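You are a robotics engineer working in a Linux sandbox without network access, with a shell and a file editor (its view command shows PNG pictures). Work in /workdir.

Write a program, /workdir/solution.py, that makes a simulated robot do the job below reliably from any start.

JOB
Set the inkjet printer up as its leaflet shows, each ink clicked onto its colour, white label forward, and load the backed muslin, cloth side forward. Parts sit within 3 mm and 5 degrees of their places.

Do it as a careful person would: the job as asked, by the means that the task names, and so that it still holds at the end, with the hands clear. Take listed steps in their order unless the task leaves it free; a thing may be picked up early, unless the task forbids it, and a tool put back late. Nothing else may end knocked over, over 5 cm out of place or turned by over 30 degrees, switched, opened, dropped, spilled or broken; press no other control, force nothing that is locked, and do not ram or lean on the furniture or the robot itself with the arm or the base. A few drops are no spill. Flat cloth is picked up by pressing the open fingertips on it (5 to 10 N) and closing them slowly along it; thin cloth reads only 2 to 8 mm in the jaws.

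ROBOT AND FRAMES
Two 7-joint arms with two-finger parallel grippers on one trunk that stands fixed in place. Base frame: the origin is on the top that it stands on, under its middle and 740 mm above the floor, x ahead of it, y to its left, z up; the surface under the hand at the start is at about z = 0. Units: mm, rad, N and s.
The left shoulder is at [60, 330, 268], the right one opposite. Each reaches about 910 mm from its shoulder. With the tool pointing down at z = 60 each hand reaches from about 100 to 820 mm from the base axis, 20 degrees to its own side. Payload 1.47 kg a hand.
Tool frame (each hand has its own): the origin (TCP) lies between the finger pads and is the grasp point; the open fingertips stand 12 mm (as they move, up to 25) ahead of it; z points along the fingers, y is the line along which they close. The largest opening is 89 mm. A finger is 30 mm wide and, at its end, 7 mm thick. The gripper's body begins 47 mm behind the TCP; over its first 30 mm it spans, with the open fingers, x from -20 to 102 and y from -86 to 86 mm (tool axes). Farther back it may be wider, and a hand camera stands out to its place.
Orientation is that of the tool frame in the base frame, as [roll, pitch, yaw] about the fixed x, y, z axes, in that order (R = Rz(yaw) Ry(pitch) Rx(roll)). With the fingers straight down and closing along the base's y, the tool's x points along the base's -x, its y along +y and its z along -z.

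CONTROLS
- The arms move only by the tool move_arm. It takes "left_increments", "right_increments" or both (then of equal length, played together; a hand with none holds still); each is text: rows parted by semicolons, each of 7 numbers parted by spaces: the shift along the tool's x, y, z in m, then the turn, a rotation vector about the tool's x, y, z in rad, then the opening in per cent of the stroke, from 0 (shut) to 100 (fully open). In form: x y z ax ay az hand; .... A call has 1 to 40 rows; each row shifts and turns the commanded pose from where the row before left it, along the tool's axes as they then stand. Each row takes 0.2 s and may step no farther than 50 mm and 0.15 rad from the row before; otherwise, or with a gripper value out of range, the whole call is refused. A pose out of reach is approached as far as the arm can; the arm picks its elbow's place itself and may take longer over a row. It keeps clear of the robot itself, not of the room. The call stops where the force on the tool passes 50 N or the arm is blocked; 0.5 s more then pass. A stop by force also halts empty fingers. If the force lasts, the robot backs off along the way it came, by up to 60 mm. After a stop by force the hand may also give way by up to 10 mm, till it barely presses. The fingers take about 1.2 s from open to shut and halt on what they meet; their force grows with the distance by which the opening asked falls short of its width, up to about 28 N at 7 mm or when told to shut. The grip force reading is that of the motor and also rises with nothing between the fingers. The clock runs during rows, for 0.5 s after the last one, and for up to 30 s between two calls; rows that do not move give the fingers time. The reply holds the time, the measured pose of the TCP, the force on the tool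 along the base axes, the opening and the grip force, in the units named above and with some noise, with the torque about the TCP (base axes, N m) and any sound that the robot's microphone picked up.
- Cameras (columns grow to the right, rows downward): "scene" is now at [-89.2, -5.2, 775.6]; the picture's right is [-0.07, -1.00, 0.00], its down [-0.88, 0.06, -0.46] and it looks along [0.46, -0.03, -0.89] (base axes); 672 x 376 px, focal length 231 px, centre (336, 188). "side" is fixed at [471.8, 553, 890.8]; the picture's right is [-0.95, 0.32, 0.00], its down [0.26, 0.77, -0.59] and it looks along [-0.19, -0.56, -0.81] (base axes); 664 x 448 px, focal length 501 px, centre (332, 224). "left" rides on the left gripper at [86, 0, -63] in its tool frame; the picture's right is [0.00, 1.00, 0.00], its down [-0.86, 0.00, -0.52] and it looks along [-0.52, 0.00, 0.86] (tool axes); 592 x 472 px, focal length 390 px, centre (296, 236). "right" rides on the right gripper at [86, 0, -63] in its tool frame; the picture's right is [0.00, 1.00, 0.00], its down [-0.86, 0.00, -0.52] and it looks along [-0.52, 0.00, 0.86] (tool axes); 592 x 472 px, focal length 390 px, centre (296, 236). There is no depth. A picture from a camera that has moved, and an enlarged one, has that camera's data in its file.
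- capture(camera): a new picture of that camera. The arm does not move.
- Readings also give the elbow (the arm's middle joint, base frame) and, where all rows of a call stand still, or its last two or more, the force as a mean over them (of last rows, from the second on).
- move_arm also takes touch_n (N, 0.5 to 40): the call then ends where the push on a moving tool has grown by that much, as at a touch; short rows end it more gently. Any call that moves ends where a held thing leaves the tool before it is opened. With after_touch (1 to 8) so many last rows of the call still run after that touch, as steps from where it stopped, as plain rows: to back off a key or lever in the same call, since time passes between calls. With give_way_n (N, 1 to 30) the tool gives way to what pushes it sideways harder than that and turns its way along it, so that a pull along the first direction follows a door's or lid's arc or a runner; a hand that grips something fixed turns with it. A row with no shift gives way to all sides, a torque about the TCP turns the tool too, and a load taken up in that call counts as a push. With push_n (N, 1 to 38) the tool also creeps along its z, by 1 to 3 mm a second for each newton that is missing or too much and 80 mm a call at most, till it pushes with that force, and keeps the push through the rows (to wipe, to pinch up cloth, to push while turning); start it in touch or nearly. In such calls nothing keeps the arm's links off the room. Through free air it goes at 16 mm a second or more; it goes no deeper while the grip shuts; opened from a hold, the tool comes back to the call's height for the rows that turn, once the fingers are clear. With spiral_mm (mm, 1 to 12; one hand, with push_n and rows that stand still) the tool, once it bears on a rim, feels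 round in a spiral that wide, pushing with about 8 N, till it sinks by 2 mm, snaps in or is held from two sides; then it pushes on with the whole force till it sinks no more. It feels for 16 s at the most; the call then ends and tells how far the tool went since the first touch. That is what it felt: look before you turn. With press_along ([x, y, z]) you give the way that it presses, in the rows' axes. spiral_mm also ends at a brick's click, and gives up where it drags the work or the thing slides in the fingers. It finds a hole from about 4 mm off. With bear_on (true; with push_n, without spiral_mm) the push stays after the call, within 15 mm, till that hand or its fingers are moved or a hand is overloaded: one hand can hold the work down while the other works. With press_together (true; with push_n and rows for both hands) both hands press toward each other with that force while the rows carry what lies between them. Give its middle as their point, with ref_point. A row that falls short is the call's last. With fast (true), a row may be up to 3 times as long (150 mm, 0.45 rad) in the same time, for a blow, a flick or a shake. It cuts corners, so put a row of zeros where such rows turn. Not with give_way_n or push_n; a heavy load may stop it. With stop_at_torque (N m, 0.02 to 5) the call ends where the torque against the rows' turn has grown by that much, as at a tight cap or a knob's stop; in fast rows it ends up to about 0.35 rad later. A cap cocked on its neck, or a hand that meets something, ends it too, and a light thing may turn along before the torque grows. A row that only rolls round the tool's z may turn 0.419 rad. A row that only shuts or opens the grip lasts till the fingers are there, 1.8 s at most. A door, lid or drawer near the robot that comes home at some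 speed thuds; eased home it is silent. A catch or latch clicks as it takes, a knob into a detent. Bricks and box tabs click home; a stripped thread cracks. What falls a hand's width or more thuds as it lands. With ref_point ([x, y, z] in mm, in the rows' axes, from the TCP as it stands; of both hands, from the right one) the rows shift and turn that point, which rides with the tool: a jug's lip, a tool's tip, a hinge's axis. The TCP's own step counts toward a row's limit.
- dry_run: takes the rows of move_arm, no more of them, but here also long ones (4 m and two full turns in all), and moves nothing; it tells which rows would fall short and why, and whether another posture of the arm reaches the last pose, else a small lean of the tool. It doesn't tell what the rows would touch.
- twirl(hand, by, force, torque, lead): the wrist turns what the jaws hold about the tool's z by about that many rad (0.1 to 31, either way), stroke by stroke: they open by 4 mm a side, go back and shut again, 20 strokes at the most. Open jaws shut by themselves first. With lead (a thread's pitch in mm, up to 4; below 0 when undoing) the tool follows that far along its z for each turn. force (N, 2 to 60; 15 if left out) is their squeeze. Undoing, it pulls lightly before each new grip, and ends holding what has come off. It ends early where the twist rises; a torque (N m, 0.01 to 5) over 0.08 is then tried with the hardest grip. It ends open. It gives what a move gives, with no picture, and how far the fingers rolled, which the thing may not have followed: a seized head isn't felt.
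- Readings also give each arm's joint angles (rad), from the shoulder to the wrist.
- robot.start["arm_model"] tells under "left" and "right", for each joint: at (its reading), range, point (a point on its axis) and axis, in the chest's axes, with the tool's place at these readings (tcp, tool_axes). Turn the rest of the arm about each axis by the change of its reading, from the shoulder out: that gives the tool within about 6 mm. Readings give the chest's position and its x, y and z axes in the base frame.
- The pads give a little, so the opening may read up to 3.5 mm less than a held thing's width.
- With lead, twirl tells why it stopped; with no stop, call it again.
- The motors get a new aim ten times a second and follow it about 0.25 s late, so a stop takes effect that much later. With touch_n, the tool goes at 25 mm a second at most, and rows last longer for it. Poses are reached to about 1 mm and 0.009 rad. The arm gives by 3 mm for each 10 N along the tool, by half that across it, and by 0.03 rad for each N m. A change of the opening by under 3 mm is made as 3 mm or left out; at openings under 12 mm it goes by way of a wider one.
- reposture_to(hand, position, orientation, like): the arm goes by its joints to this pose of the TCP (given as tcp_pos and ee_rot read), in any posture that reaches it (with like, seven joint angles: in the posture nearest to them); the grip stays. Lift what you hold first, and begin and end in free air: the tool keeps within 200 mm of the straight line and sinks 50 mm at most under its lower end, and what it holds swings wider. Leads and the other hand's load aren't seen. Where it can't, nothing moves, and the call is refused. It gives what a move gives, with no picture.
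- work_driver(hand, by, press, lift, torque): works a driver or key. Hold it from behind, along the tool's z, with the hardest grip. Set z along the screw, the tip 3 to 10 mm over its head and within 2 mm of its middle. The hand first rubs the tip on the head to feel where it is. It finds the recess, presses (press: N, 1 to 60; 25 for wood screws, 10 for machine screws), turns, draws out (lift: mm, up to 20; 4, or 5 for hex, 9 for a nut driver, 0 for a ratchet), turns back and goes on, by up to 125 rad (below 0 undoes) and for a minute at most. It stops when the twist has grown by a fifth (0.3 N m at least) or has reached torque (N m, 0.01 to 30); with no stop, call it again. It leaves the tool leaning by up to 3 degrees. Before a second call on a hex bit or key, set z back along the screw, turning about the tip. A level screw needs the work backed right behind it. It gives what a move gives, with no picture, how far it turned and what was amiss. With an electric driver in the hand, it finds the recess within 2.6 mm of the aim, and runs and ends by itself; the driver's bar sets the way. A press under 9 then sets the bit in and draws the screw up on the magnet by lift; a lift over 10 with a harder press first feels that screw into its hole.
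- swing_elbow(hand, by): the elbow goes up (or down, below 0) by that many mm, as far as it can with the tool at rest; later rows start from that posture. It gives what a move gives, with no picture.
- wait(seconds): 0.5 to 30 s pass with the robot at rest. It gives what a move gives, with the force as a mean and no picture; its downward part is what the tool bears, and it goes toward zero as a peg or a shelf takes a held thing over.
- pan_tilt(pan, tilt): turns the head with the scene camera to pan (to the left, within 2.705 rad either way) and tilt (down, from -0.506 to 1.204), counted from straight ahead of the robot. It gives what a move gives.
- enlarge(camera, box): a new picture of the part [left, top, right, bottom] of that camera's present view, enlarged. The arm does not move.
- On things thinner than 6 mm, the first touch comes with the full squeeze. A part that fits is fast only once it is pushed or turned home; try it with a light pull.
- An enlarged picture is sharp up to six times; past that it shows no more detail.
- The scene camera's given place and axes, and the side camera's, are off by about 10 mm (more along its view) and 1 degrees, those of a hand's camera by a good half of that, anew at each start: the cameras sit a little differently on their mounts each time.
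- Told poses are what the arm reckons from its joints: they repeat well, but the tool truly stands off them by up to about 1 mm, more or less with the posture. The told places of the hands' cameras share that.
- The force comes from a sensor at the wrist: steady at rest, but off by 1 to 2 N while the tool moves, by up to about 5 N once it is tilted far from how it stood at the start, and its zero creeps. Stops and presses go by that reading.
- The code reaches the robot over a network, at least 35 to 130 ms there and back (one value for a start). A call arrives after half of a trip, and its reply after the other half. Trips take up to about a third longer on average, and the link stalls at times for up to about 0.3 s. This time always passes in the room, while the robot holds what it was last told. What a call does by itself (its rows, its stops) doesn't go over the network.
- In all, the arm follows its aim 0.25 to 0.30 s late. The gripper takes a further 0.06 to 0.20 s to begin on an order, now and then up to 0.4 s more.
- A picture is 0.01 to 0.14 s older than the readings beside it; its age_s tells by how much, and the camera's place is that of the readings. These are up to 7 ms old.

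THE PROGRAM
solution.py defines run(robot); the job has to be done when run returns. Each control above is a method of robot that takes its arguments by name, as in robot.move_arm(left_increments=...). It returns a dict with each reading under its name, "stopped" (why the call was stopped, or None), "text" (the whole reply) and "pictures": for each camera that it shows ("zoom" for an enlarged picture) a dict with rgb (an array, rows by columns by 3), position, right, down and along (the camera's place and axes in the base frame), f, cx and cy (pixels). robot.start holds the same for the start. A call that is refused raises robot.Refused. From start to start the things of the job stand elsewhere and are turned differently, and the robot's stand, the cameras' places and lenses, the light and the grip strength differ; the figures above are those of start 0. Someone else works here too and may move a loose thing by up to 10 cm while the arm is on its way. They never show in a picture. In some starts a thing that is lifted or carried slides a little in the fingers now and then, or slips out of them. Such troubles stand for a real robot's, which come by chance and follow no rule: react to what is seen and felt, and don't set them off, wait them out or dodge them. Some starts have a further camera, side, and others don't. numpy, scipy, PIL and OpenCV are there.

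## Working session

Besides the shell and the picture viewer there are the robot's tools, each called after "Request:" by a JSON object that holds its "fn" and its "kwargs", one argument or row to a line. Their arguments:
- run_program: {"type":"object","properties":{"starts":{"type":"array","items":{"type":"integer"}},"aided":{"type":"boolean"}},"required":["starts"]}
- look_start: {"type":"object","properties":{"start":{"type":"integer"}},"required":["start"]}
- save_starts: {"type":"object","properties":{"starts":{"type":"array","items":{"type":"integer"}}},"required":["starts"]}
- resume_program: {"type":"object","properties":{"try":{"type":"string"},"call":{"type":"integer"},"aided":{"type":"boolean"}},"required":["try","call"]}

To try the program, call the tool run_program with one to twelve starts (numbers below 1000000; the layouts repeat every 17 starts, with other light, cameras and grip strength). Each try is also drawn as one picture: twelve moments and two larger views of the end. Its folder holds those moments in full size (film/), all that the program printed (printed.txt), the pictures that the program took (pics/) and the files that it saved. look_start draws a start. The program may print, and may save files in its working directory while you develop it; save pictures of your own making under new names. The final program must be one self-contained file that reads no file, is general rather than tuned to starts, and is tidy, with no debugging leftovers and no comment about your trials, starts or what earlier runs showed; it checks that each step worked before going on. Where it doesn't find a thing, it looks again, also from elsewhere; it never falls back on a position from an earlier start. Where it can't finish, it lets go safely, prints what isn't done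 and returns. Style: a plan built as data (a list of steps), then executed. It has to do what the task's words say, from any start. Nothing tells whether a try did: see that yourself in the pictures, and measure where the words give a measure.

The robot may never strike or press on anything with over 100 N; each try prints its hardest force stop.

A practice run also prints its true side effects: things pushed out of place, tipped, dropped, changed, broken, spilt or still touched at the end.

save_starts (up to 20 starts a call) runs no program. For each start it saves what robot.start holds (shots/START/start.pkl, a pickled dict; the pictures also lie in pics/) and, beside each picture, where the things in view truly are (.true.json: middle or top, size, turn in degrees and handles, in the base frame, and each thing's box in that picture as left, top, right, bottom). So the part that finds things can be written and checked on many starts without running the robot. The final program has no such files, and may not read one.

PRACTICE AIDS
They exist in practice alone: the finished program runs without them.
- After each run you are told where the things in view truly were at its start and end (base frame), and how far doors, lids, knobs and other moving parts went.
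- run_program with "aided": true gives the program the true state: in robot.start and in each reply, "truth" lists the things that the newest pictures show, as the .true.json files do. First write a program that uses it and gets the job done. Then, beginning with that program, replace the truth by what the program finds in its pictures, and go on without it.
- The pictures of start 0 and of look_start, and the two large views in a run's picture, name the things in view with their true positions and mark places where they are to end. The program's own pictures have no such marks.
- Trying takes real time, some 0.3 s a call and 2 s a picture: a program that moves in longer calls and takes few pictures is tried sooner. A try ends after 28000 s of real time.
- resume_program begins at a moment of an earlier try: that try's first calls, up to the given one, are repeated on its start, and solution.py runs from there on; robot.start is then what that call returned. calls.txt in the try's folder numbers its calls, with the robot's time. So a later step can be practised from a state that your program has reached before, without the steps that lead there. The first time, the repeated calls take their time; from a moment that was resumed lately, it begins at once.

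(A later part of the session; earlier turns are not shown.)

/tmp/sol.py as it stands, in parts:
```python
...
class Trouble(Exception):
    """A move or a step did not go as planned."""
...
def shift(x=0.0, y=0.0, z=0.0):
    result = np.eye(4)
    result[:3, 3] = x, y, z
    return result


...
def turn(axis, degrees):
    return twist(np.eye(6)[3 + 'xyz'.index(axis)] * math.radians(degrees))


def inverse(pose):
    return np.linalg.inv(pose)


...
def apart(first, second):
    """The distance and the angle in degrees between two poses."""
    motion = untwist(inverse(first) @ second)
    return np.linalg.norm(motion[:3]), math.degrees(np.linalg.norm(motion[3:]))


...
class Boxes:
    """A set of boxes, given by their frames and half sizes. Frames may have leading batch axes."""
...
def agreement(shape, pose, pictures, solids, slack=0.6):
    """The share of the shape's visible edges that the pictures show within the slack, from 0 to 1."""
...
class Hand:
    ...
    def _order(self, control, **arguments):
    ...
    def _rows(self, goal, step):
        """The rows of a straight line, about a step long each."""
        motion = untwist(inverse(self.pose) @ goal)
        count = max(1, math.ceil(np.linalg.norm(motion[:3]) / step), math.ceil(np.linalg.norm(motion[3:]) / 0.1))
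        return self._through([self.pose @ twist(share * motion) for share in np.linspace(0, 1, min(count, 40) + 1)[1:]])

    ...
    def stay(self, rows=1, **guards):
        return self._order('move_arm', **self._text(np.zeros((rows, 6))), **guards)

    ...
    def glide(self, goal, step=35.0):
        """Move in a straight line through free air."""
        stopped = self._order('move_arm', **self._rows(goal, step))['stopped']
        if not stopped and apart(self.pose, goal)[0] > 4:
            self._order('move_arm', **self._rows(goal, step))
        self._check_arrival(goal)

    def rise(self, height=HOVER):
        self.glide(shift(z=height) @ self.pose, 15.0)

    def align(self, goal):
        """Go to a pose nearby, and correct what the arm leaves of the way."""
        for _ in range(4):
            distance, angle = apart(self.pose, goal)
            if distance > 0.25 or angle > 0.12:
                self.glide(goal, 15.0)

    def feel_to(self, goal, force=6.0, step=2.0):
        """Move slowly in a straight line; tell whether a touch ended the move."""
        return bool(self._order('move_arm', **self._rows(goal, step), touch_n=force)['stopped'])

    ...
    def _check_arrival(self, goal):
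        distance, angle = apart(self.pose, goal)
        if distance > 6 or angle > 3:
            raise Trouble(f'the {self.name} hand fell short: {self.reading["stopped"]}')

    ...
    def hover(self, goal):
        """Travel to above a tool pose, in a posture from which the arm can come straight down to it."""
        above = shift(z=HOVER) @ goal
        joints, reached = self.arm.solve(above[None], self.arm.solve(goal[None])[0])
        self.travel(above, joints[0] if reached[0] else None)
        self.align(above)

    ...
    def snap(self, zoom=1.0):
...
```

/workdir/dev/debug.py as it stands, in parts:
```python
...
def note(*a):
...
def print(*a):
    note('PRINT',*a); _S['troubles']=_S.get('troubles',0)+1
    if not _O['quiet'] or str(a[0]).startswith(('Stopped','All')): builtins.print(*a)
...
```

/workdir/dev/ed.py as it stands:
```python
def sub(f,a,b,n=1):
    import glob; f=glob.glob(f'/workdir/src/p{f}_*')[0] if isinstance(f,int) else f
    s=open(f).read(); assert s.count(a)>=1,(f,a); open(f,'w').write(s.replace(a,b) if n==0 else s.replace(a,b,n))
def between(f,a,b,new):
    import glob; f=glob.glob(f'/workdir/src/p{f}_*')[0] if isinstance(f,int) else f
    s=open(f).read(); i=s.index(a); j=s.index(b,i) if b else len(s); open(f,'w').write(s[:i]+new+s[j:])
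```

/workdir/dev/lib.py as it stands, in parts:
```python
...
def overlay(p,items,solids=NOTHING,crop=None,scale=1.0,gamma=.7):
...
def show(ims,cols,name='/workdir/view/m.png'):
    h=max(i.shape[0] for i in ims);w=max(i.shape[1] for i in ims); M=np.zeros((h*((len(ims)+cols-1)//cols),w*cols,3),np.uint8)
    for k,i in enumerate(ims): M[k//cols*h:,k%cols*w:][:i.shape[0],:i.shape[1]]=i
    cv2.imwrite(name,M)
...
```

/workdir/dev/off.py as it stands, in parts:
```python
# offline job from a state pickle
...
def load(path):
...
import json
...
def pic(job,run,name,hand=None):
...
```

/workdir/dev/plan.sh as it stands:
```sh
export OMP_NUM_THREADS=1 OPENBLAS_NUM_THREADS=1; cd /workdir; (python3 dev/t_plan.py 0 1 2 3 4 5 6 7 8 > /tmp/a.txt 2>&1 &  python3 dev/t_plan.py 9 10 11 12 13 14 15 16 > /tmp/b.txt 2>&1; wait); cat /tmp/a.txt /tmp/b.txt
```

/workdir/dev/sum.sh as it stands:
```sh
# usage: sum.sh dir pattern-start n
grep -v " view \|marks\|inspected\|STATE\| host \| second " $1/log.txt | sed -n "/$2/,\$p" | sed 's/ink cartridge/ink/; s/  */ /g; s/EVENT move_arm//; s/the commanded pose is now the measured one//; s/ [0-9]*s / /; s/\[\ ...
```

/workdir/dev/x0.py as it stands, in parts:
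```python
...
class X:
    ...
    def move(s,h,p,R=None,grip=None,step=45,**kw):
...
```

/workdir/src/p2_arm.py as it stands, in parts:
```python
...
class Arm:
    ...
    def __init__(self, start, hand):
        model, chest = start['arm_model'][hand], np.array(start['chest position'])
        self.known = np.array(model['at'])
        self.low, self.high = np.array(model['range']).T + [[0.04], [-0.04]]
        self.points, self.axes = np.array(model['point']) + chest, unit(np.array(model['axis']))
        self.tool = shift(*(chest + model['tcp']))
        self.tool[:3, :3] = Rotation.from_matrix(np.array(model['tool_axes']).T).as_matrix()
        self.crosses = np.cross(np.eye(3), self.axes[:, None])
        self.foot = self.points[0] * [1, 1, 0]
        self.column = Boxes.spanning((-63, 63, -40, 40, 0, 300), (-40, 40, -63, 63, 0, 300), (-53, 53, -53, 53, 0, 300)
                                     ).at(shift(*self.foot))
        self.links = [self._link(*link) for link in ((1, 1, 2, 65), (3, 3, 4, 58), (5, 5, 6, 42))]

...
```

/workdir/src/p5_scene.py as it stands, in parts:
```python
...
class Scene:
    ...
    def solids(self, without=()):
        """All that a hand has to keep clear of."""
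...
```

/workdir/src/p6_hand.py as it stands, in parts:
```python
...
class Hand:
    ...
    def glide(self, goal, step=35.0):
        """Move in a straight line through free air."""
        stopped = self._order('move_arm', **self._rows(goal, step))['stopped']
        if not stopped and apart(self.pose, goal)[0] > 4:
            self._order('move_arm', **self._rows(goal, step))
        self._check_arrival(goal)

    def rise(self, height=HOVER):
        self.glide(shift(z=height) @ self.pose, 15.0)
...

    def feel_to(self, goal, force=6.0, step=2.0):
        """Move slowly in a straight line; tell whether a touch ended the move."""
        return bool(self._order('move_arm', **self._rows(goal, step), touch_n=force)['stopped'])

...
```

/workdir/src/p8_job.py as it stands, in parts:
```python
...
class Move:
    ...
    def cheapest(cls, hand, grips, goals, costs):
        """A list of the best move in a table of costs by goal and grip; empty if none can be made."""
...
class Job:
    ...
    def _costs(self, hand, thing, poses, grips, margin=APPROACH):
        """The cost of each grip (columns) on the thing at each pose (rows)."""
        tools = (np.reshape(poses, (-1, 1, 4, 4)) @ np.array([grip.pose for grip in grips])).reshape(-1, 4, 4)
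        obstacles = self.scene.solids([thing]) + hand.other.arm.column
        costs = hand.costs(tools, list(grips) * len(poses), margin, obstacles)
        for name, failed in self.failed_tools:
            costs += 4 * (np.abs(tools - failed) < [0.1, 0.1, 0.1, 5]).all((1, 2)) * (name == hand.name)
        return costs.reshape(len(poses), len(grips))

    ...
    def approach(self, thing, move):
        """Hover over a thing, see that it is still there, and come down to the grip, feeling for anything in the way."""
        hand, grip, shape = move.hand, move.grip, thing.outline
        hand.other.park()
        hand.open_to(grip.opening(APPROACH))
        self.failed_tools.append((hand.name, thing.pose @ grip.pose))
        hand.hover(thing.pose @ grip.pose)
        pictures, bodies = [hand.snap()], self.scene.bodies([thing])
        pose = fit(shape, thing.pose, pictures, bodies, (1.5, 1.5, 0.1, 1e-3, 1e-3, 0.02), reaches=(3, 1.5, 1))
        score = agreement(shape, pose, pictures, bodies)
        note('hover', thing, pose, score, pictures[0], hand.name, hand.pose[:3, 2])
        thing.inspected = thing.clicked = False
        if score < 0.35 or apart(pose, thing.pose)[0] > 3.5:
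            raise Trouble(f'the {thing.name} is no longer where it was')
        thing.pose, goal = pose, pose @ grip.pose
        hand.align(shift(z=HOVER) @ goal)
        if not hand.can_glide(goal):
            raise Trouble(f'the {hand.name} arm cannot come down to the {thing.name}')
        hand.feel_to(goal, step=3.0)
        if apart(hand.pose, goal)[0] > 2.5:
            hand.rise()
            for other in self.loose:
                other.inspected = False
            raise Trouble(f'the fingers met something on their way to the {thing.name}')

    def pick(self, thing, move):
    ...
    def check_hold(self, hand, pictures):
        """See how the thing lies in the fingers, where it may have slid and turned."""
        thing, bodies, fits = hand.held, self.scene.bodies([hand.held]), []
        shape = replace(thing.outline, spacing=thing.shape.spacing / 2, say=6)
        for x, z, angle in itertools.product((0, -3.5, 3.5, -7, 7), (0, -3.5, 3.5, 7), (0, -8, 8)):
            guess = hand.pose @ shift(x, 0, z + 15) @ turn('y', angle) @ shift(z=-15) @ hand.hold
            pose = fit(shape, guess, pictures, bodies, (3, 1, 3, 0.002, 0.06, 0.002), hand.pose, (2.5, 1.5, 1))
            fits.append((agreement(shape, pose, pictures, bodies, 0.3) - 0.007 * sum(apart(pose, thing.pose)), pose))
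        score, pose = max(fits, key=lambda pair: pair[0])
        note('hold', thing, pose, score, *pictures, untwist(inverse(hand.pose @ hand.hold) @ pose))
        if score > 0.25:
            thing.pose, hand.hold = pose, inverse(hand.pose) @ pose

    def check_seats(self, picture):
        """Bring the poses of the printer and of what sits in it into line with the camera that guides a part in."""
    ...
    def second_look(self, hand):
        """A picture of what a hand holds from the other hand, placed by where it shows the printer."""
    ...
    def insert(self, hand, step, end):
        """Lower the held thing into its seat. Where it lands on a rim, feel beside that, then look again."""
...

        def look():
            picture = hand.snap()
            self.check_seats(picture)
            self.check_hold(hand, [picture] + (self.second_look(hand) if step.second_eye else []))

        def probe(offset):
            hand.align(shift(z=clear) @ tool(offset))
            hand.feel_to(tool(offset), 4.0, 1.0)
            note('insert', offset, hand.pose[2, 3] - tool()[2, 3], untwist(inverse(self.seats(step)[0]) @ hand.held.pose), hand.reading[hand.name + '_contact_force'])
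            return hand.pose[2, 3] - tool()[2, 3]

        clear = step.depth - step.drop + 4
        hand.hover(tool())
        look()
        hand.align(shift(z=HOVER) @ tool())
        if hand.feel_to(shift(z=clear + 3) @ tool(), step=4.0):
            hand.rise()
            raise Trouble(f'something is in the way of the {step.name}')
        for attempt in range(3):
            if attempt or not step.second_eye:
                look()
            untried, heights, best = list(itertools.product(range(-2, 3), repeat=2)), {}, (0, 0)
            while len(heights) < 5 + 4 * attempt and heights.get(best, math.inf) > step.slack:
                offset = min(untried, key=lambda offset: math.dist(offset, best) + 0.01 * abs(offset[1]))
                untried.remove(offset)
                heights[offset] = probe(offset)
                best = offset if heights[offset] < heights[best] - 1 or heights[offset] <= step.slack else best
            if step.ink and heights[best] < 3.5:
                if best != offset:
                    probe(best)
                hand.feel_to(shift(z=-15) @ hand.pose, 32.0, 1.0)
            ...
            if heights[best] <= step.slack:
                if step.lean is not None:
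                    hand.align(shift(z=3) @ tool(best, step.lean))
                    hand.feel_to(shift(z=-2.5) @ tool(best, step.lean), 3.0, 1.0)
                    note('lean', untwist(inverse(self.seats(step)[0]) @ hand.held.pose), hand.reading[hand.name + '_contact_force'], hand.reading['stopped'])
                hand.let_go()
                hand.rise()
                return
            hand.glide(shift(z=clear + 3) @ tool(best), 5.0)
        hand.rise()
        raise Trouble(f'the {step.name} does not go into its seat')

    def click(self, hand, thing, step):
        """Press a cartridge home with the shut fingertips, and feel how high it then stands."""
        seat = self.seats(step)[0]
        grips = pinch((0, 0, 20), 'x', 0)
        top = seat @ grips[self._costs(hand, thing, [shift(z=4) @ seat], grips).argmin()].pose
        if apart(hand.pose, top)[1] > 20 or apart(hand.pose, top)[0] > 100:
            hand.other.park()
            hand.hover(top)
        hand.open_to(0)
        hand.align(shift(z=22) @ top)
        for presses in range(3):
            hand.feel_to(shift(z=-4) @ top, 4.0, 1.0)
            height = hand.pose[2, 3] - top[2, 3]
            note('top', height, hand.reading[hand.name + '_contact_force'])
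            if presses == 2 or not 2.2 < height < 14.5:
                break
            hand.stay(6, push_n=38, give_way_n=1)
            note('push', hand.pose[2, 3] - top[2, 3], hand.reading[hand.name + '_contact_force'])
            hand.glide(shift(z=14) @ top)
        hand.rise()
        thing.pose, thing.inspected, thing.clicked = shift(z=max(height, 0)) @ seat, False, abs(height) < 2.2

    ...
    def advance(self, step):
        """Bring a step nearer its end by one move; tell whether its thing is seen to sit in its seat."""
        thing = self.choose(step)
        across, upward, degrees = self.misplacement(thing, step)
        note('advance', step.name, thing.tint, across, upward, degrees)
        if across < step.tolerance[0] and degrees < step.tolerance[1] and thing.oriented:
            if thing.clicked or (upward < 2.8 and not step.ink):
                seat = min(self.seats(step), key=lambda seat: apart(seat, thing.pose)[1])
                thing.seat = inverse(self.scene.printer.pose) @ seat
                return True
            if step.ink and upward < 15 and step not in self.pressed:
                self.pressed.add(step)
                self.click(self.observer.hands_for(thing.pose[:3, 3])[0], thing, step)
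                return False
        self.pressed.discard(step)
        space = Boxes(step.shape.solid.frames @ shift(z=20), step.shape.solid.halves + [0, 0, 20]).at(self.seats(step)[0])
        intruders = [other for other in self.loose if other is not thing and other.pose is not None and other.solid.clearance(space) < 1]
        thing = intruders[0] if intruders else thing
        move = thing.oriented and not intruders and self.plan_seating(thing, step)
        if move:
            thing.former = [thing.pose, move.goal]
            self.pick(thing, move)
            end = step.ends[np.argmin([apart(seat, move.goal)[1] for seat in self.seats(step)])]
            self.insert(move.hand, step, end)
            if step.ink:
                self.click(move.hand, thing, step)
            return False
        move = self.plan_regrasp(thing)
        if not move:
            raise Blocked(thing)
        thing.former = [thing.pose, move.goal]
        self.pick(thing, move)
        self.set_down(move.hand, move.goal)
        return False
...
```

View /workdir/view/m.png

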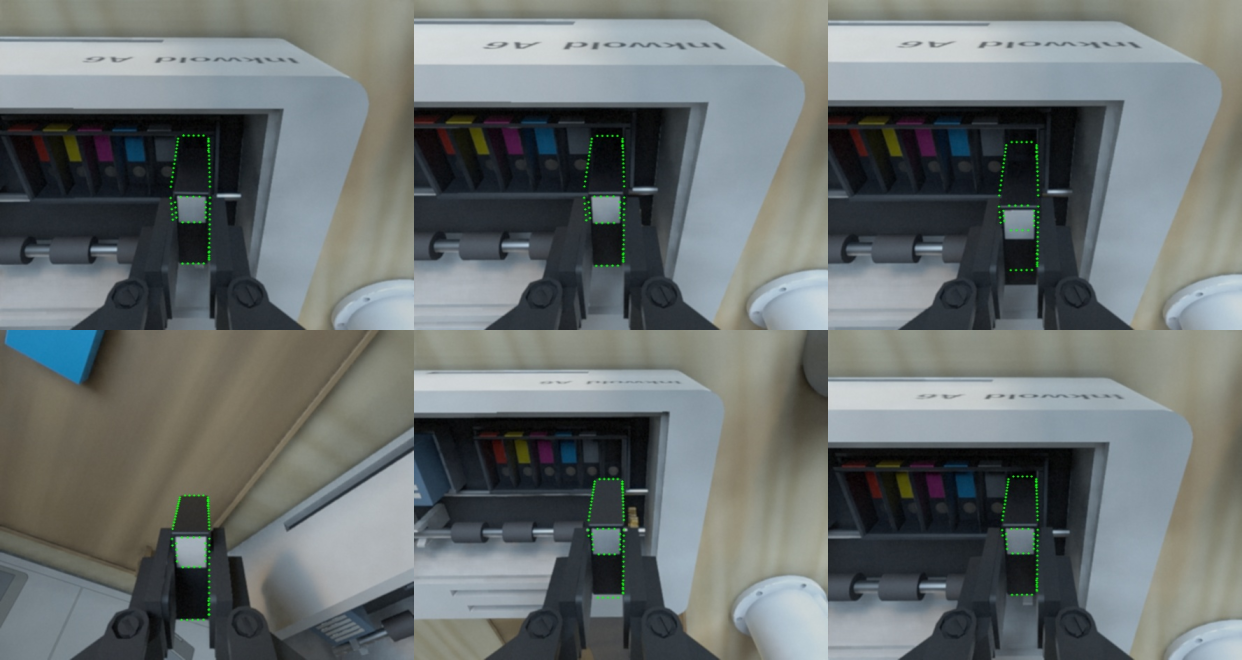

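```bash
cd /workdir && cat > dev/holds.py <<'E'
import re,glob,sys,numpy as np
np.set_printoptions(suppress=True,precision=1)
rows=[]
for f in sorted(sum((glob.glob(f'/workdir/runs/{p}*/log.txt') for p in sys.argv[1:]),[])):
    first=False
    for l in open(f):
        if ' hover ' in l: first=True; hand='L' if ' left ' in l else 'R'
        m=re.match(r'(\d+) \d+s hold (.*?) \((.*?)\|(.*?)/(.*?)\) (\S+) .*\[(.*?)\|(.*?)\] ~(.*?)\[(.*?)\]',l)
        if m and first:
            first=False
            yaw,tilt=float(m[4]),float(m[5]); c=np.array(m[7].split(),float); r=np.array(m[8].split(),float); e=np.array(m[10].split(),float)
            if tilt>10: continue
            a=np.radians(yaw); R=np.array([[np.cos(a),-np.sin(a),0],[np.sin(a),np.cos(a),0],[0,0,1]])
            post=R.T@e; pre=post-c
            rows.append((m[2][:5],f.split('/')[-2][:3]+f.split('/')[-2][9:],m[1],hand,m[6],pre,post,r))
for name in sorted({r[0] for r in rows}):
    R=[r for r in rows if r[0]==name]; pre=np.array([r[5] for r in R]); post=np.array([r[6] for r in R])
    print(name,len(R),'pre rms',np.sqrt((pre**2).mean(0)),'post rms',np.sqrt((post**2).mean(0)))
    for r in R:
        if max(np.abs(r[5]).max(),np.abs(r[6]).max())>2.2: print('   ',*r[1:])
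E
python3 dev/holds.py 017 018 024
```

```text
cover 16 pre rms [2.  0.8 1.2] post rms [1.6 1.  0.8]
    01719 717 R 0.37 [ 2.2 -0.8 -0. ] [ 1.4 -0.9 -0.3] [-0.   0.1  0. ]
    01719 768 R 0.33 [ 2.  -1.5  0.4] [ 4.1 -1.5 -0.3] [-0.   0.2  0. ]
    01818 210 L 0.61 [-0.1 -0.2  4.5] [ 0.4  0.7 -0.3] [ 0.   0.2 -0. ]
    02419 1178 R 0.54 [ 2.4  0.7 -0.4] [-0.9  0.2  0.1] [ 0.   0.1 -0. ]
    02422 1748 R 0.60 [5.4 1.  0.9] [1.  1.4 0.6] [ 0.  -0.3  0. ]
feed  19 pre rms [2.2 0.4 4.6] post rms [0.9 0.8 0.6]
    01717 642 L 0.69 [ 3.7 -0.4  8.1] [1.2 1.  0.8] [ 0.  -0.5 -0.2]
    01717 1323 L 0.70 [3.9 0.1 7.9] [1.1 1.1 0.5] [-0.  -0.3  0.3]
    01722 554 L 0.70 [ 4.  -0.1  8.1] [1.1 0.7 0.5] [-0.   0.1 -0.2]
    01722 946 L 0.73 [ 4.9 -0.4  8.9] [1.5 0.3 0.8] [-0.  -0.  -0.2]
    01724 351 L 0.30 [-3.5 -0.8 10.8] [-1.9 -0.8  1.1] [0.  7.4 0.1]
ink c 84 pre rms [0.6 0.8 0.9] post rms [0.9 1.1 0.9]
    02417 1028 R 0.53 [-0.1  0.7  0.2] [-0.2 -2.5 -2.5] [ 8.7 -0.  -0. ]
    02418 625 R 0.74 [-0.5 -1.   2.4] [-0.  -1.   0.4] [ 0.1  0.  -0. ]
    02418 723 R 0.71 [-0.1 -0.4  2.1] [ 0.2 -1.8  2.5] [ 1.5 -0.   0. ]
    02419 456 L 0.66 [ 0.1 -0.3  5.4] [ 1.3 -0.8  0. ] [-0.2 -0.   0. ]
    02419 582 R 0.53 [0.3 0.5 1.7] [ 1.2 -0.8  3.4] [1.7 0.  0. ]
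    02419 798 R 0.59 [-1.4 -1.2 -0. ] [-0.5 -1.8  2.4] [ 1.2 -0.   0. ]
    02422 394 L 0.46 [ 0.8  1.9 -0.1] [ 1.6 -2.3  2.9] [-2.  0.  0.]
    02422 603 L 0.58 [-0.2  1.2 -0.5] [ 1.  -1.2  2.5] [ 1.2  0.  -0. ]
    02422 990 L 0.65 [ 0.8  1.1 -0.4] [ 1.6 -3.8  3.1] [-2.  0.  0.]
    02422 1319 R 0.66 [1.8 0.8 1.2] [ 2.9  0.6 -0.1] [-0.  -0.8  0. ]
    02422 1606 R 0.62 [-0.8  0.7  0.4] [-0.4  4.9  0.5] [ 1.9  0.  -0. ]
musli 8 pre rms [0.9 0.3 2. ] post rms [0.7 0.4 0.4]
    01818 388 L 0.53 [-1.7 -0.1  2.2] [-0.2 -0.4 -0.5] [ 0.   0.2 -0. ]
    01824 336 L 0.60 [1.  0.  4.8] [-0.4  0.4 -0.2] [-0.   0.9 -0. ]
print 6 pre rms [1.  0.4 0.4] post rms [1.  0.7 1. ]
sheet 5 pre rms [1.3 0.7 1.5] post rms [1.6 0.8 1.1]
    01824 286 L 0.62 [2.5 0.4 3.3] [-0.4  1.1  0.1] [-0.   2.9 -0. ]
    02422 1806 L 0.76 [-0.6  0.1 -0.1] [-2.7 -0.8  0.1] [0.  0.4 0. ]
waste 7 pre rms [1.1 0.5 2.6] post rms [0.8 0.8 0.3]
    02418 251 L 0.78 [ 0.7 -0.1  5.8] [-0.6 -1.1 -0.1] [-0.  -0.6 -0. ]
    02419 359 R 0.83 [-2.1 -0.2  3.6] [-0.2 -0.1  0.2] [0.  0.5 0. ]
```

```bash
cd /workdir && ls runs/024_start22/pics | head -0; grep -n "capture\|enlarge" runs/024_start22/calls.txt | awk '{print $1}' | cut -d: -f2 | tr '\n' ' ' | cut -c1-900; echo; ls runs/024_start22/pics | grep png | sed -n '60,125p' | tr '\n' ' '
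```

```text
7 10 13 16 22 25 28 31 36 39 42 45 50 53 56 59 62 65 68 71 74 77 80 83 90 93 96 99 105 109 112 115 118 121 124 127 130 133 136 139 142 146 150 153 156 159 164 167 170 173 176 179 189 206 212 224 227 235 251 257 272 275 287 304 308 320 323 333 350 363 366 377 394 400 427 476 557 572 575 586 603 609 659 662 673 689 702 705 713 730 743 746 757 774 780 805 875 878 889 905 918 921 929 946 959 962 973 990 996 1023 1070 1145 1160 1163 1166 1177 1194 1200 1233 1236 1249 1252 1263 1279 1292 1295 1303 1319 1332 1335 1345 1361 1367 1406 1409 1421 1438 1451 1454 1465 1482 1488 1516 1519 1536 1539 1550 1566 1579 1582 1590 1606 1619 1623 1635 1651 1657 1690 1693 1710 1713 1726 1743 1746 1772 1775 1783 1800 1804 1823 1826 1834 1851 1854 1877 1880 1883 

1364_right.png 1380_right.png 1393_zoom.png 1396_zoom.png 139_zoom.png 1406_left.png 1422_left.png 1428_left.png 142_zoom.png 145_zoom.png 1468_zoom.png 1471_zoom.png 1483_right.png 149_zoom.png 1500_right.png 1514_zoom.png 1517_zoom.png 1528_left.png 152_zoom.png 1545_left.png 1551_left.png 155_zoom.png 1580_zoom.png 1583_zoom.png 159_zoom.png 1600_zoom.png 1603_zoom.png 1614_right.png 162_zoom.png 1630_right.png 1643_zoom.png 1646_zoom.png 1655_right.png 165_zoom.png 1671_right.png 1684_zoom.png 1688_zoom.png 1700_left.png 170_zoom.png 1716_left.png 1722_left.png 174_zoom.png 1756_zoom.png 1759_zoom.png 1776_zoom.png 1779_zoom.png 177_zoom.png 1792_right.png 1809_right.png 1812_left.png 181_zoom.png 1839_zoom.png 1842_zoom.png 184_zoom.png 1850_left.png 1867_left.png 1871_right.png 1890_zoom.png 1893_zoom.png 1901_left.png 190_zoom.png 1919_left.png 1922_right.png 193_zoom.png 1945_zoom.png 1948_zoom.png 
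```

```bash
cd /workdir && cat >> dev/off.py <<'E'
def picname(run,call):
    calls=[int(l.split()[0]) for l in open(f'/workdir/runs/{run}/calls.txt') if 'capture' in l or 'enlarge' in l]
    names=sorted((n[:-4] for n in os.listdir(f'/workdir/runs/{run}/pics') if n.endswith('.png') and not n.startswith('000')),key=lambda n:int(n.split('_')[0]))
    return names[calls.index(call)]
E
cat > dev/t12.py <<'E'
exec(open('/workdir/dev/off.py').read())
ims=[]
for run,st,call in (('024_start22',569,603),('024_start22',955,990),('024_start22',955,946)):
    job=load(f'{run}/state{st}.pkl'); n=picname(run,call); p=pic(job,run,n); h=job.hands[n.split('_')[1]]
    tool=p.told@inverse(h.camera.seat)
    best=[]
    for g in CARTRIDGE.seating_grips:
        P=tool@inverse(g.pose); best.append((agreement(LABELLED_CARTRIDGE,P,[p],NOTHING,1.5),P))
    P=max(best,key=lambda b:b[0])[1]; print(n,[b[0] for b in best])
    ims.append(overlay(p,[(LABELLED_CARTRIDGE,P)],crop=(P[:3,3]+[0,0,8],42),scale=420,gamma=.55))
    ims.append(overlay(p,[],crop=(P[:3,3]+[0,0,8],42),scale=420,gamma=.55))
show([ims[k] for k in (0,2,4,1,3,5)],3)
E
python3 dev/t12.py
```

```text
650_left [np.float64(0.8641335472868873), np.float64(0.769905287217441)]
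1046_left [np.float64(0.7854771865460618), np.float64(0.7053715686710335)]
1001_right [np.float64(0.15705277400883216), np.float64(0.11990032192014848)]
```

View /workdir/view/m.png

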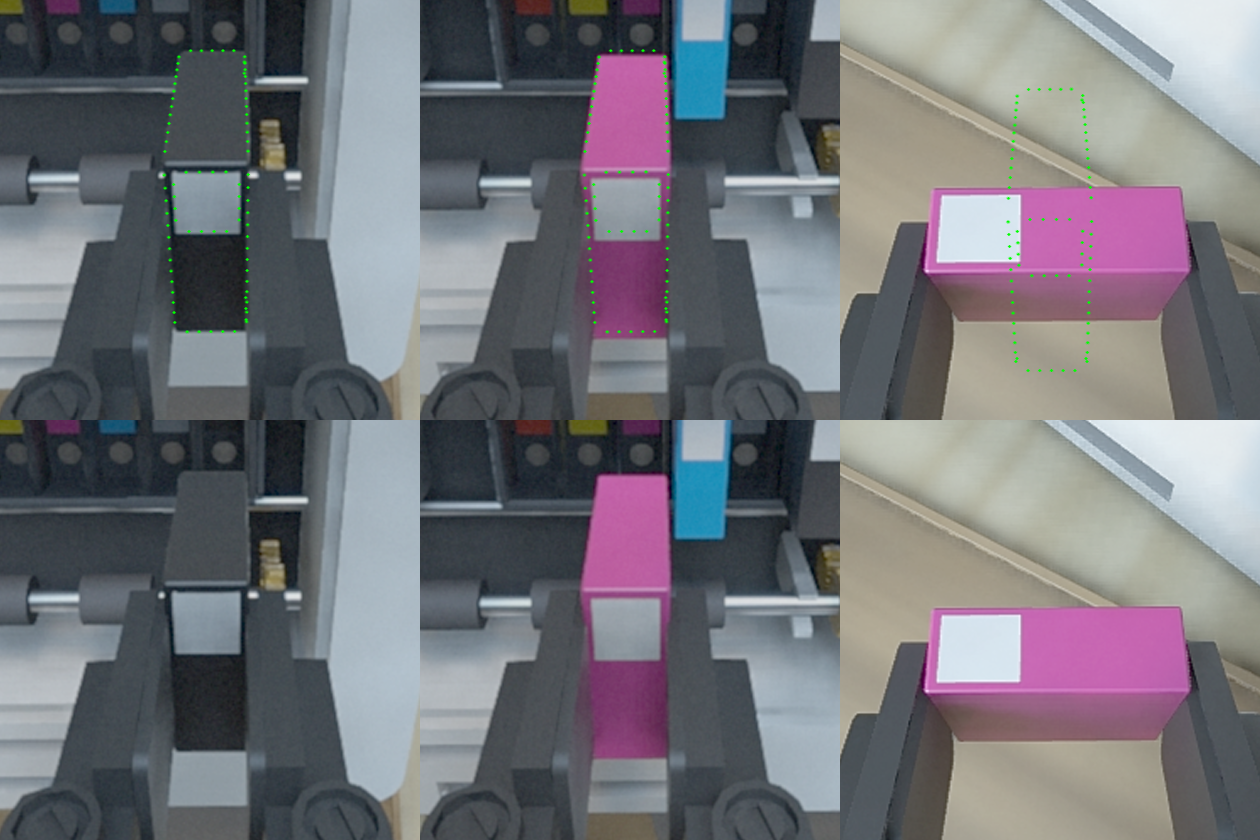

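```bash
cd /workdir && cat > /tmp/e.py <<'E'
exec(open('/workdir/dev/ed.py').read())
# other arm's shoulder needs more room
sub(8,"obstacles = self.scene.solids([thing]) + hand.other.arm.column\n        costs","obstacles = self.scene.solids([thing]) + hand.other.arm.shoulder\n        costs")
sub(2,"        self.links = [","        self.shoulder = self.column + Boxes(self.column.frames @ shift(z=125), self.column.halves * [1, 1, 0] + [45, 45, 105])\n        self.links = [")
between(8,"        shape = replace(thing.outline, spacing","            fits.append((agreement(shape, pose, pictures, bodies, 0.3)",
'''        shape = replace(thing.outline, spacing=thing.shape.spacing / 2, say=6)
        sideways = (0,) if thing.shape is CARTRIDGE and len(pictures) < 2 else (0, -3.5, 3.5, -7, 7)
        spread = (max(*sideways, 0.4) / 2, 1, 3, 0.002, 0.06, 0.002)
        for x, z, angle in itertools.product(sideways, (0, -3.5, 3.5, 7), (0, -8, 8)):
            guess = hand.pose @ shift(x, 0, z + 15) @ turn('y', angle) @ shift(z=-15) @ hand.hold
            pose = fit(shape, guess, pictures, bodies, spread, hand.pose, (2.5, 1.5, 1))
''')
between(8,"        def look():","        def probe(offset):",
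'''        def look(twice):
            picture = hand.snap()
            self.check_seats(picture)
            self.check_hold(hand, [picture] + (self.second_look(hand) if twice else []))

''')
between(8,"        hand.hover(tool())\n        look()","            untried, heights",
'''        hand.hover(tool())
        for attempt in range(3):
            twice = step.second_eye or attempt > 0
            look(twice)
            hand.align(shift(z=HOVER) @ tool())
            if hand.feel_to(shift(z=clear + 3) @ tool(), step=4.0):
                hand.rise()
                raise Trouble(f'something is in the way of the {step.name}')
            if not twice:
                look(twice)
''')
sub(8,"""            hand.glide(shift(z=clear + 3) @ tool(best), 5.0)
        hand.rise()
""","""            hand.glide(shift(z=clear + 3) @ tool(best), 5.0)
            hand.glide(shift(z=HOVER) @ tool(), 15.0)
""")
between(8,"            hand.stay(6, push_n=38","        hand.rise()\n        thing.pose, thing.inspected, thing.clicked",
'''            hand.feel_to(shift(z=-18) @ top, 40.0, 1.0, give_way_n=1)
            note('push', hand.pose[2, 3] - top[2, 3], hand.reading[hand.name + '_contact_force'])
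            hand.glide(shift(z=16) @ top)
''')
sub(6,'''    def feel_to(self, goal, force=6.0, step=2.0):''','''    def feel_to(self, goal, force=6.0, step=2.0, **guards):''')
sub(6,"touch_n=force)['stopped'])","touch_n=force, **guards)['stopped'])")
between(6,"        stopped = self._order('move_arm', **self._rows(goal, step))['stopped']","        self._check_arrival(goal)\n\n    def rise",
'''        for _ in range(3):
            if self._order('move_arm', **self._rows(goal, step))['stopped'] or apart(self.pose, goal)[0] < 4:
                break
''')
sub(8,"                thing.seat = inverse(self.scene.printer.pose) @ seat\n","                thing.pose, thing.seat = seat, inverse(self.scene.printer.pose) @ seat\n")
sub(8,"""            self.pick(thing, move)
            end = step.ends""","""            self.pick(thing, move)
            self.failed_tools.append((move.hand.name, move.goal @ move.grip.pose))
            end = step.ends""")
sub(8,"""            self.insert(move.hand, step, end)
""","""            self.insert(move.hand, step, end)
            self.failed_tools.pop()
""")
E
python3 /tmp/e.py; python3 dev/t12.py >/dev/null; echo "dict(cpu=600,troubles=3,only=(5,))" > dev/opts.txt; sed -n '/def plan_seating/,/return min/p' src/p8*
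```

```text
    def plan_seating(self, thing, step):
        """The best move of a thing straight into its seat; None if there is none."""
        goals, grips, moves = [shift(z=step.drop) @ seat for seat in self.seats(step)], thing.shape.seating_grips, []
        for hand in self.hands.values():
            costs = self._costs(hand, thing, [thing.pose], grips) + self._costs(hand, thing, goals, grips, RELEASE)
            moves += Move.cheapest(hand, grips, goals, costs)
        return min(moves, key=lambda move: move.cost, default=None)
```

```bash
cd /workdir && cat > /tmp/e.py <<'E'
exec(open('/workdir/dev/ed.py').read())
between(8,"        for hand in self.hands.values():\n            costs = self._costs(hand, thing, [thing.pose], grips) + self._costs(hand, thing, goals, grips, RELEASE)","        return min(moves",
'''        for hand in self.hands.values():
            releases = self._costs(hand, thing, goals, grips, RELEASE)
            if np.isinf(releases).all():
                releases = self._costs(hand, thing, shift(z=3) @ goals, grips, 1.0) + 20
            moves += Move.cheapest(hand, grips, goals, self._costs(hand, thing, [thing.pose], grips) + releases)
''')
E
cat dev/t_plan.py | head -50
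```

```text
exec(open('/workdir/dev/off.py').read())
sys.path.insert(0,'/workdir/dev'); from lay import truth
def build(k,var=0):
    start=pickle.load(open(f'/workdir/shots/{k}/start.pkl','rb')); job=Job(type('R',(),dict(start=start,Refused=Exception))()); T=truth(k); sc=job.scene
    P=lambda n:shift(*T[n]['centre'])@turn('z',T[n].get('yaw',0))
    sc.printer.pose=upright(P('inkjet printer'),0)
    names=['feed roller','waste ink pad','print head']+[i+' ink cartridge' for i in INKS]+['printer cover','sheet support','backed muslin sheet']
    for t,n in zip(sc.things,names):
        t.true=n
        if n not in T: continue
        t.pose=P(n); t.oriented=t.inspected=True
        if T[n].get('tilt',0)>45: t.pose=t.pose@turn('z',90*(var%4))@turn('y',90)
    def tray(n,sh):
        c=[upright(P(n),0)@e@shift(0,-sh.on_tray[1],0) for e in EITHER_END]; return Thing('tray',TRAY,min(c,key=lambda p:p[0,3]))
    sc.trays=[tray('feed roller',ROLLER),tray('sheet support' if 'sheet support' in T else 'backed muslin sheet',SUPPORT if 'sheet support' in T else SHEET)]
    x,y=sc.trays[0].pose[:2,3]
    sc.keep_out=Boxes.spanning((150, 900, -1300, y - 430, 0, 900), (-500, 900, -1300, y - 390, 0, 250),(-500, 900, -1300, y - 520, 0, 900))+Boxes.spanning((0, 200, -280, 280, 0, 320)).at(shift(x + 135, y) @ turn('y', 30))
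    sc.map_holders()
    if 'green t-shirt' in T: s=dict(dict(size=(150,150,0)),**T['green t-shirt']); sc.fittings+=Boxes.spanning((-s['size'][0]/2,s['size'][0]/2,-s['size'][1]/2,s['size'][1]/2,-s['centre'][2],s['centre'][2])).at(P('green t-shirt'))
    return job
if __name__=='__main__':
  for k in map(int,sys.argv[1:]):
    job=build(k,k); out=f'{k}: '; t0=time.time(); todo=[(t,s) for t,s in zip(job.scene.things,PLAN) if t.pose is not None]; fails=0
    while todo and fails<8:
        t,s=todo.pop(0); o=''
        for n in range(5):
            m=job.plan_seating(t,s)
            if m: o+=f'{m.hand.name[0].upper()}{m.cost:.0f}'; break
            m=job.plan_regrasp(t)
            if not m: m=job.plan_drag(t); o+='drag'
            if not m: o+='X'; break
            o+=f'{m.hand.name[0]}{m.cost:.0f}>'; t.pose=m.goal
        out+=f'{s.name[:4]}:{o} '
        if o.endswith('X') and s.ink and fails<7: fails+=1; todo.insert(sum(bool(q[1].ink) for q in todo),(t,s)); fails+=2*(not todo[0][1].ink or todo[0][0] is t)
        else: t.pose=job.seats(s)[0]; t.seat=np.eye(4)
    print(out,f'{time.time()-t0:.0f}s',flush=True)
```

```bash
cd /workdir && cat > /tmp/e.py <<'E'
exec(open('/workdir/dev/ed.py').read())
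between(8,"        for hand in self.hands.values():\n            costs = self._costs(hand, thing, [thing.pose], grips) + self._costs(hand, thing, goals, grips, RELEASE)","        return min(moves",
'''        releases = {hand: self._costs(hand, thing, goals, grips, RELEASE) for hand in self.hands.values()}
        if np.isinf(list(releases.values())).all():
            for other in self.loose:
                other.inspected = False
            raise Trouble(f'no hand has room at the seat of the {step.name}')
        for hand, costs in releases.items():
            moves += Move.cheapest(hand, grips, goals, self._costs(hand, thing, [thing.pose], grips) + costs)
''')
E
python3 /tmp/e.py; sh dev/plan.sh
```

```text
0: feed:R3 wast:r9>R0 prin:L1 blac:L0 grey:r3>R0 blue:r5>L0 pink:r10>r5>L0 yell:R1 red :r10>r6>L0 cove:R0 shee:L1 musl:R0  14s
1: feed:R3 wast:L0 prin:R1 blac:R0 grey:r12>r6>L1 blue:R0 pink:r10>r5>R0 yell:r5>R0 red :r9>r5>R0 cove:L0 shee:L1 musl:L0  15s
2: feed:R3 wast:R0 prin:L1 blac:L0 grey:r13>r5>R0 blue:L0 pink:R1 yell:r10>r5>R0 red :r9>r6>L0 cove:R0 shee:L1 musl:L0  16s
3: feed:L3 wast:L0 prin:R1 blac:R0 grey:r6>R0 blue:r7>L1 pink:r7>R0 yell:dragr2>r7>R0 red :r5>R0 cove:L0 shee:L1 musl:L0  5s
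4: feed:R3 wast:R0 prin:L1 blac:r8>r5>R0 grey:r7>R0 blue:L0 pink:r5>R0 yell:r9>r5>R0 red :r6>R0 cove:R0 shee:L1 musl:L0  14s
5: feed:L3 wast:R3 prin:L1 blac:r8>r5>L0 grey:dragX blue:r9>r5>L0 pink:r9>r5>L0 yell:r9>r6>L0 red :r10>r5>L0 grey:r3>L0 cove:R0 shee:L1 musl:L0  26s
6: feed:R3 wast:R2 prin:R2 blac:r3>L0 grey:r4>L0 blue:r9>r5>R1 pink:r7>R1 yell:r5>R1 red :r9>r6>R2 cove:L0 shee:R1 musl:R0  14s
7: feed:R3 wast:L3 prin:R3 blac:r7>R0 grey:r10>r6>R0 blue:L0 pink:r5>L0 yell:r5>L0 red :r10>r5>R0 cove:L1 shee:L1 musl:L0  14s
8: feed:L3 wast:L0 prin:R1 blac:R0 grey:r11>r7>R1 blue:L1 pink:r10>r6>R0 yell:r11>L0 red :r10>r6>L0 cove:L2 shee:L1 musl:L0  18s
9: feed:R3 wast:L0 prin:L1 blac:L0 grey:r5>L0 blue:r6>L0 pink:r12>r5>L0 yell:r6>L0 red :r5>L0 cove:R1 shee:L1 musl:L0  9s
Traceback (most recent call last):
  File "/workdir/dev/t_plan.py", line 30, in <module>
    if not m: m=job.plan_drag(t); o+='drag'
                ~~~~~~~~~~~~~^^^
  File "/workdir/src/p8_job.py", line 167, in plan_drag
    ahead = np.min([self._costs(hand, thing, goals, thing.shape.other_grips) for hand in self.hands.values()], (0, 2))
                    ~~~~~~~~~~~^^^^^^^^^^^^^^^^^^^^^^^^^^^^^^^^^^^^^^^^^^^^^
  File "/workdir/src/p8_job.py", line 111, in _costs
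    tools = (np.reshape(poses, (-1, 1, 4, 4)) @ np.array([grip.pose for grip in grips])).reshape(-1, 4, 4)
             ~~~~~~~~~~~~~~~~~~~~~~~~~~~~~~~~~^~~~~~~~~~~~~~~~~~~~~~~~~~~~~~~~~~~~~~~~~
ValueError: matmul: Input operand 1 has a mismatch in its core dimension 0, with gufunc signature (n?,k),(k,m?)->(n?,m?) (size 0 is different from 4)
```

Request:
{"fn": "resume_program", "kwargs": {
  "try": "024_start18",
  "call": 355,
  "aided": true
}}

```text
start 18: the program ran to its end; ended at 992 s after 320 calls; force stops 0; side effects: none; picture: runs/026_start18/film.png
truly, at the start (base frame, mm): inkjet printer middle [280.0, 166.0, 48.0], turned -90.0 degrees; feed roller middle [444.0, -126.0, 22.0], turned -89.0 degrees; waste ink pad middle [247.0, -130.0, 28.0], turned -8.0 degrees; print head middle [374.0, -88.0, 17.0], turned -89.0 degrees; printer cover middle [277.0, 470.0, 16.0], turned -90.0 degrees; sheet support middle [440.0, 470.0, 59.0], turned -90.0 degrees; backed muslin sheet middle [392.0, 470.0, 80.0], turned -90.0 degrees; black ink cartridge middle [306.0, -59.0, 26.0], turned -89.0 degrees; grey ink cartridge middle [170.0, -52.0, 7.0], turned -56.0 degrees; blue ink cartridge middle [308.0, -129.0, 26.0], turned -89.0 degrees; pink ink cartridge middle [121.0, -213.0, 7.0], turned 129.0 degrees; yellow ink cartridge middle [351.0, -209.0, 13.0], turned 19.0 degrees; red ink cartridge middle [239.0, -198.0, 13.0], turned 87.0 degrees; ink tank board middle [340.0, -129.0, 15.0], turned -89.0 degrees; printer leaflet middle [615.0, -152.0, 133.0], turned -90.0 degrees; printer cover board middle [335.0, 470.0, 17.0], turned -90.0 degrees
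truly, at the end (base frame, mm): inkjet printer middle [280.0, 166.0, 48.0], turned -90.0 degrees; feed roller middle [302.0, 166.0, 66.0], turned -90.0 degrees; waste ink pad middle [243.0, 94.0, 56.0], turned 90.0 degrees; print head middle [244.0, 201.0, 48.0], turned -90.0 degrees; printer cover middle [277.0, 470.0, 16.0], turned -90.0 degrees; sheet support middle [440.0, 470.0, 59.0], turned -90.0 degrees; backed muslin sheet middle [392.0, 470.0, 80.0], turned -90.0 degrees; black ink cartridge middle [244.0, 246.0, 62.0], turned -90.0 degrees; grey ink cartridge middle [246.0, -114.0, 13.0], turned -140.0 degrees; blue ink cartridge middle [307.0, -129.0, 26.0], turned -89.0 degrees; pink ink cartridge middle [121.0, -213.0, 7.0], turned 129.0 degrees; yellow ink cartridge middle [349.0, -209.0, 13.0], turned -49.0 degrees; red ink cartridge middle [238.0, -197.0, 13.0], turned 167.0 degrees; green t-shirt middle [326.0, -412.0, 32.0], its own corners (two of the hem, then the upper outer ends) [[331.0, -491.0, 1.0], [322.0, -419.0, 1.0], [424.0, -362.0, 1.0], [249.0, -467.0, 1.0]], the middle of its top edge [348.0, -328.0, 5.0], 20% lying open; printer cover board middle [335.0, 470.0, 17.0], turned -90.0 degrees
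dev limit
```

```bash
cd /workdir && sh dev/sum.sh runs/026_start18 "advance" 70 150; grep -A3 "40.0" runs/026_start18/moves.txt | grep -A2 "give_way" | cut -c1-260
```

```text
355 advance black ink [0.19 0.19 0.19] 311.91 -36.84 1.25
365 hover ink (303.7,-59.6,26.0|-89/0) 0.80 o1 right [-0. -0. -1.] ~black [-0.26 -0.64 0.01]
382 hold ink (242.0,245.0,143.8|-90/0) 0.71 o4 [0.4 0.1 0.3|-0.2 -0.0 0.0] ~black [-0.97 0.02 -0.25]
388 hold ink (241.9,244.9,86.3|-90/0) 0.72 o7 [0.1 0.0 0.4|0.1 0.0 -0.0] ~black [-0.11 -0.14 0.34]
393 insert (0, 0) 1.54 [-0.4 0.6 12.5|0.2 0.3 -0.2]
398 insert (-1, 0) 1.74 [-0.7 0.4 12.7|-0.1 0.1 -0.3]
403 insert (1, 0) 1.44 [0.2 0.4 12.4|-0.1 0.1 0.2]
404 wedge -5.66 [-1.1, -3.8, 13.3] None
414 top 4.87 [0.1, 0.4, 1.1]
415  None snap
415 push -0.23 [0.8, -1.2, 23.3]
418 top -0.03 [0.2, 0.7, 0.7]
428 advance black ink [0.17 0.17 0.19] 1.04 0.95 0.78
428 advance grey ink [0.72 0.72 0.72] 289.11 -55.00 94.97
439 hover ink (167.4,-52.4,7.0|-144/90) 0.85 o10 right [ 0.21 0.15 -0.97] ~grey i[-0.63 -0.36 -0.01]
455 hold ink (245.1,-115.2,84.1|-152/90) 0.62 o11 [1.6 -0.4 -0.0|0.0 0.0 0.8] ~grey i[1.1 0.79 1.07]
461 down ink (245.8,-114.6,15.1|68/90) 2.07 ~grey i[0.85 0.35 1.07]
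471 advance grey ink [0.62 0.61 0.62] 342.63 -49.00 158.79
479 hover ink (243.5,-115.3,13.0|123/90) 0.85 o14 right [ 0.13 -0.22 -0.97] ~grey i[-1.45 -0.3 0.01]
488 REFUSED reposture_to it found no way there; nothing moved
488 refused swing [0.94, -0.34, 0.09, 2.76, -0.26, 0.86, 2.26] [0.68, -0.46, -0.0, 2.73, 0.29, 0.99, -2.12] [ 241.03 -111.38 104.52]
497 hold ink (244.6,-114.8,82.6|-173/91) 0.78 o15 [-0.3 -0.9 0.2|-0.0 -0.7 -0.0] ~grey i[-0.43 -0.84 -0.37]
503 down ink (245.3,-114.8,12.9|136/90) -0.10 ~grey i[ 0.35 -0.83 -0.13]
513 advance grey ink [0.65 0.62 0.62] 341.23 -49.00 104.68
521 hover ink (244.4,-114.2,13.0|-113/90) 0.81 o18 right [-0.13 -0.22 -0.97] ~grey i[-0.59 -0.16 -0.01]
537 hold ink (243.8,-115.4,82.8|-66/90) 0.69 o19 [0.3 0.1 -0.5|0.0 -0.0 0.6] ~grey i[-1.17 -0.41 -0.23]
543 down ink (244.4,-115.0,13.5|41/90) 0.46 ~grey i[-0.65 -0.05 -0.54]
553 advance grey ink [0.59 0.6 0.62] 342.68 -49.00 93.84
561 hover ink (244.5,-115.7,13.0|-13/90) 0.84 o22 right [-0.23 0.13 -0.97] ~grey i[-0.54 -0.7 0.01]
577 hold ink (244.8,-114.5,83.9|-117/90) 0.63 o23 [0.7 0.1 0.6|-0.0 -0.0 -0.4] ~grey i[-0.21 -0.55 0.94]
583 down ink (245.4,-115.0,14.2|155/90) 1.17 ~grey i[-0.64 -0.05 1.17]
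593 advance grey ink [0.68 0.65 0.62] 342.03 -49.00 104.71
601 hover ink (244.5,-114.6,13.0|133/90) 0.82 o26 right [ 0.75 -0.43 -0.5 ] ~grey i[-1.48 -0.65 -0. ]
606 PRINT grey ink: the right arm cannot come down to the ink
615 advance grey ink [0.64 0.62 0.61] 341.87 -49.00 104.87
623 hover ink (244.5,-114.7,13.0|-58/90) 0.79 o29 right [ 0.76 -0.42 -0.49] ~grey i[-1.49 -0.66 -0. ]
628 PRINT grey ink: the right arm cannot come down to the ink
637 advance grey ink [0.65 0.62 0.61] 342.01 -49.00 104.86
645 hover ink (244.8,-114.7,13.0|153/90) 0.76 o32 right [ 0.75 -0.43 -0.5 ] ~grey i[-1.24 -0.68 -0. ]
650 PRINT grey ink: the right arm cannot come down to the ink
659 advance grey ink [0.66 0.64 0.64] 341.99 -49.00 104.85
667 hover ink (244.4,-114.7,13.0|-36/90) 0.86 o35 right [ 0.75 -0.43 -0.5 ] ~grey i[-1.63 -0.72 -0. ]
672 PRINT grey ink: the right arm cannot come down to the ink
674 DEV LIMIT
674 END cpu 32.05
415 move r 23r [-0. 0.6 22.9] [0. 0. 0.] g0 [('touch_n', 40.0), ('give_way_n', 1)] -> [242.8, 246.6, 106.0] [3.133, -0.005, -0.012] F[0.8, -1.2, 23.3] gap0.0 q[ 1.24 0.58 0.04 1.6 -0.03 0.97 1.3 ]
416 move r 1r [ -0.2 1.6 -16.2] [ 0.01 -0. -0.01] g0 -> [240.8, 240.4, 106.3] [3.124, 0.005, -0.005] F[1.3, 1.8, 3.5] gap0.0 q[ 1.23 0.57 0.04 1.61 -0.03 0.98 1.28]
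417 move r 1r [ 1.5 -4.5 -16. ] [ 0.02 0.01 -0. ] g0 -> [241.0, 244.0, 119.5] [3.131, 0.002, 0.005] F[-0.2, -0.1, 0.4] gap0.0 q[ 1.23 0.56 0.04 1.59 -0.03 1. 1.28]
```

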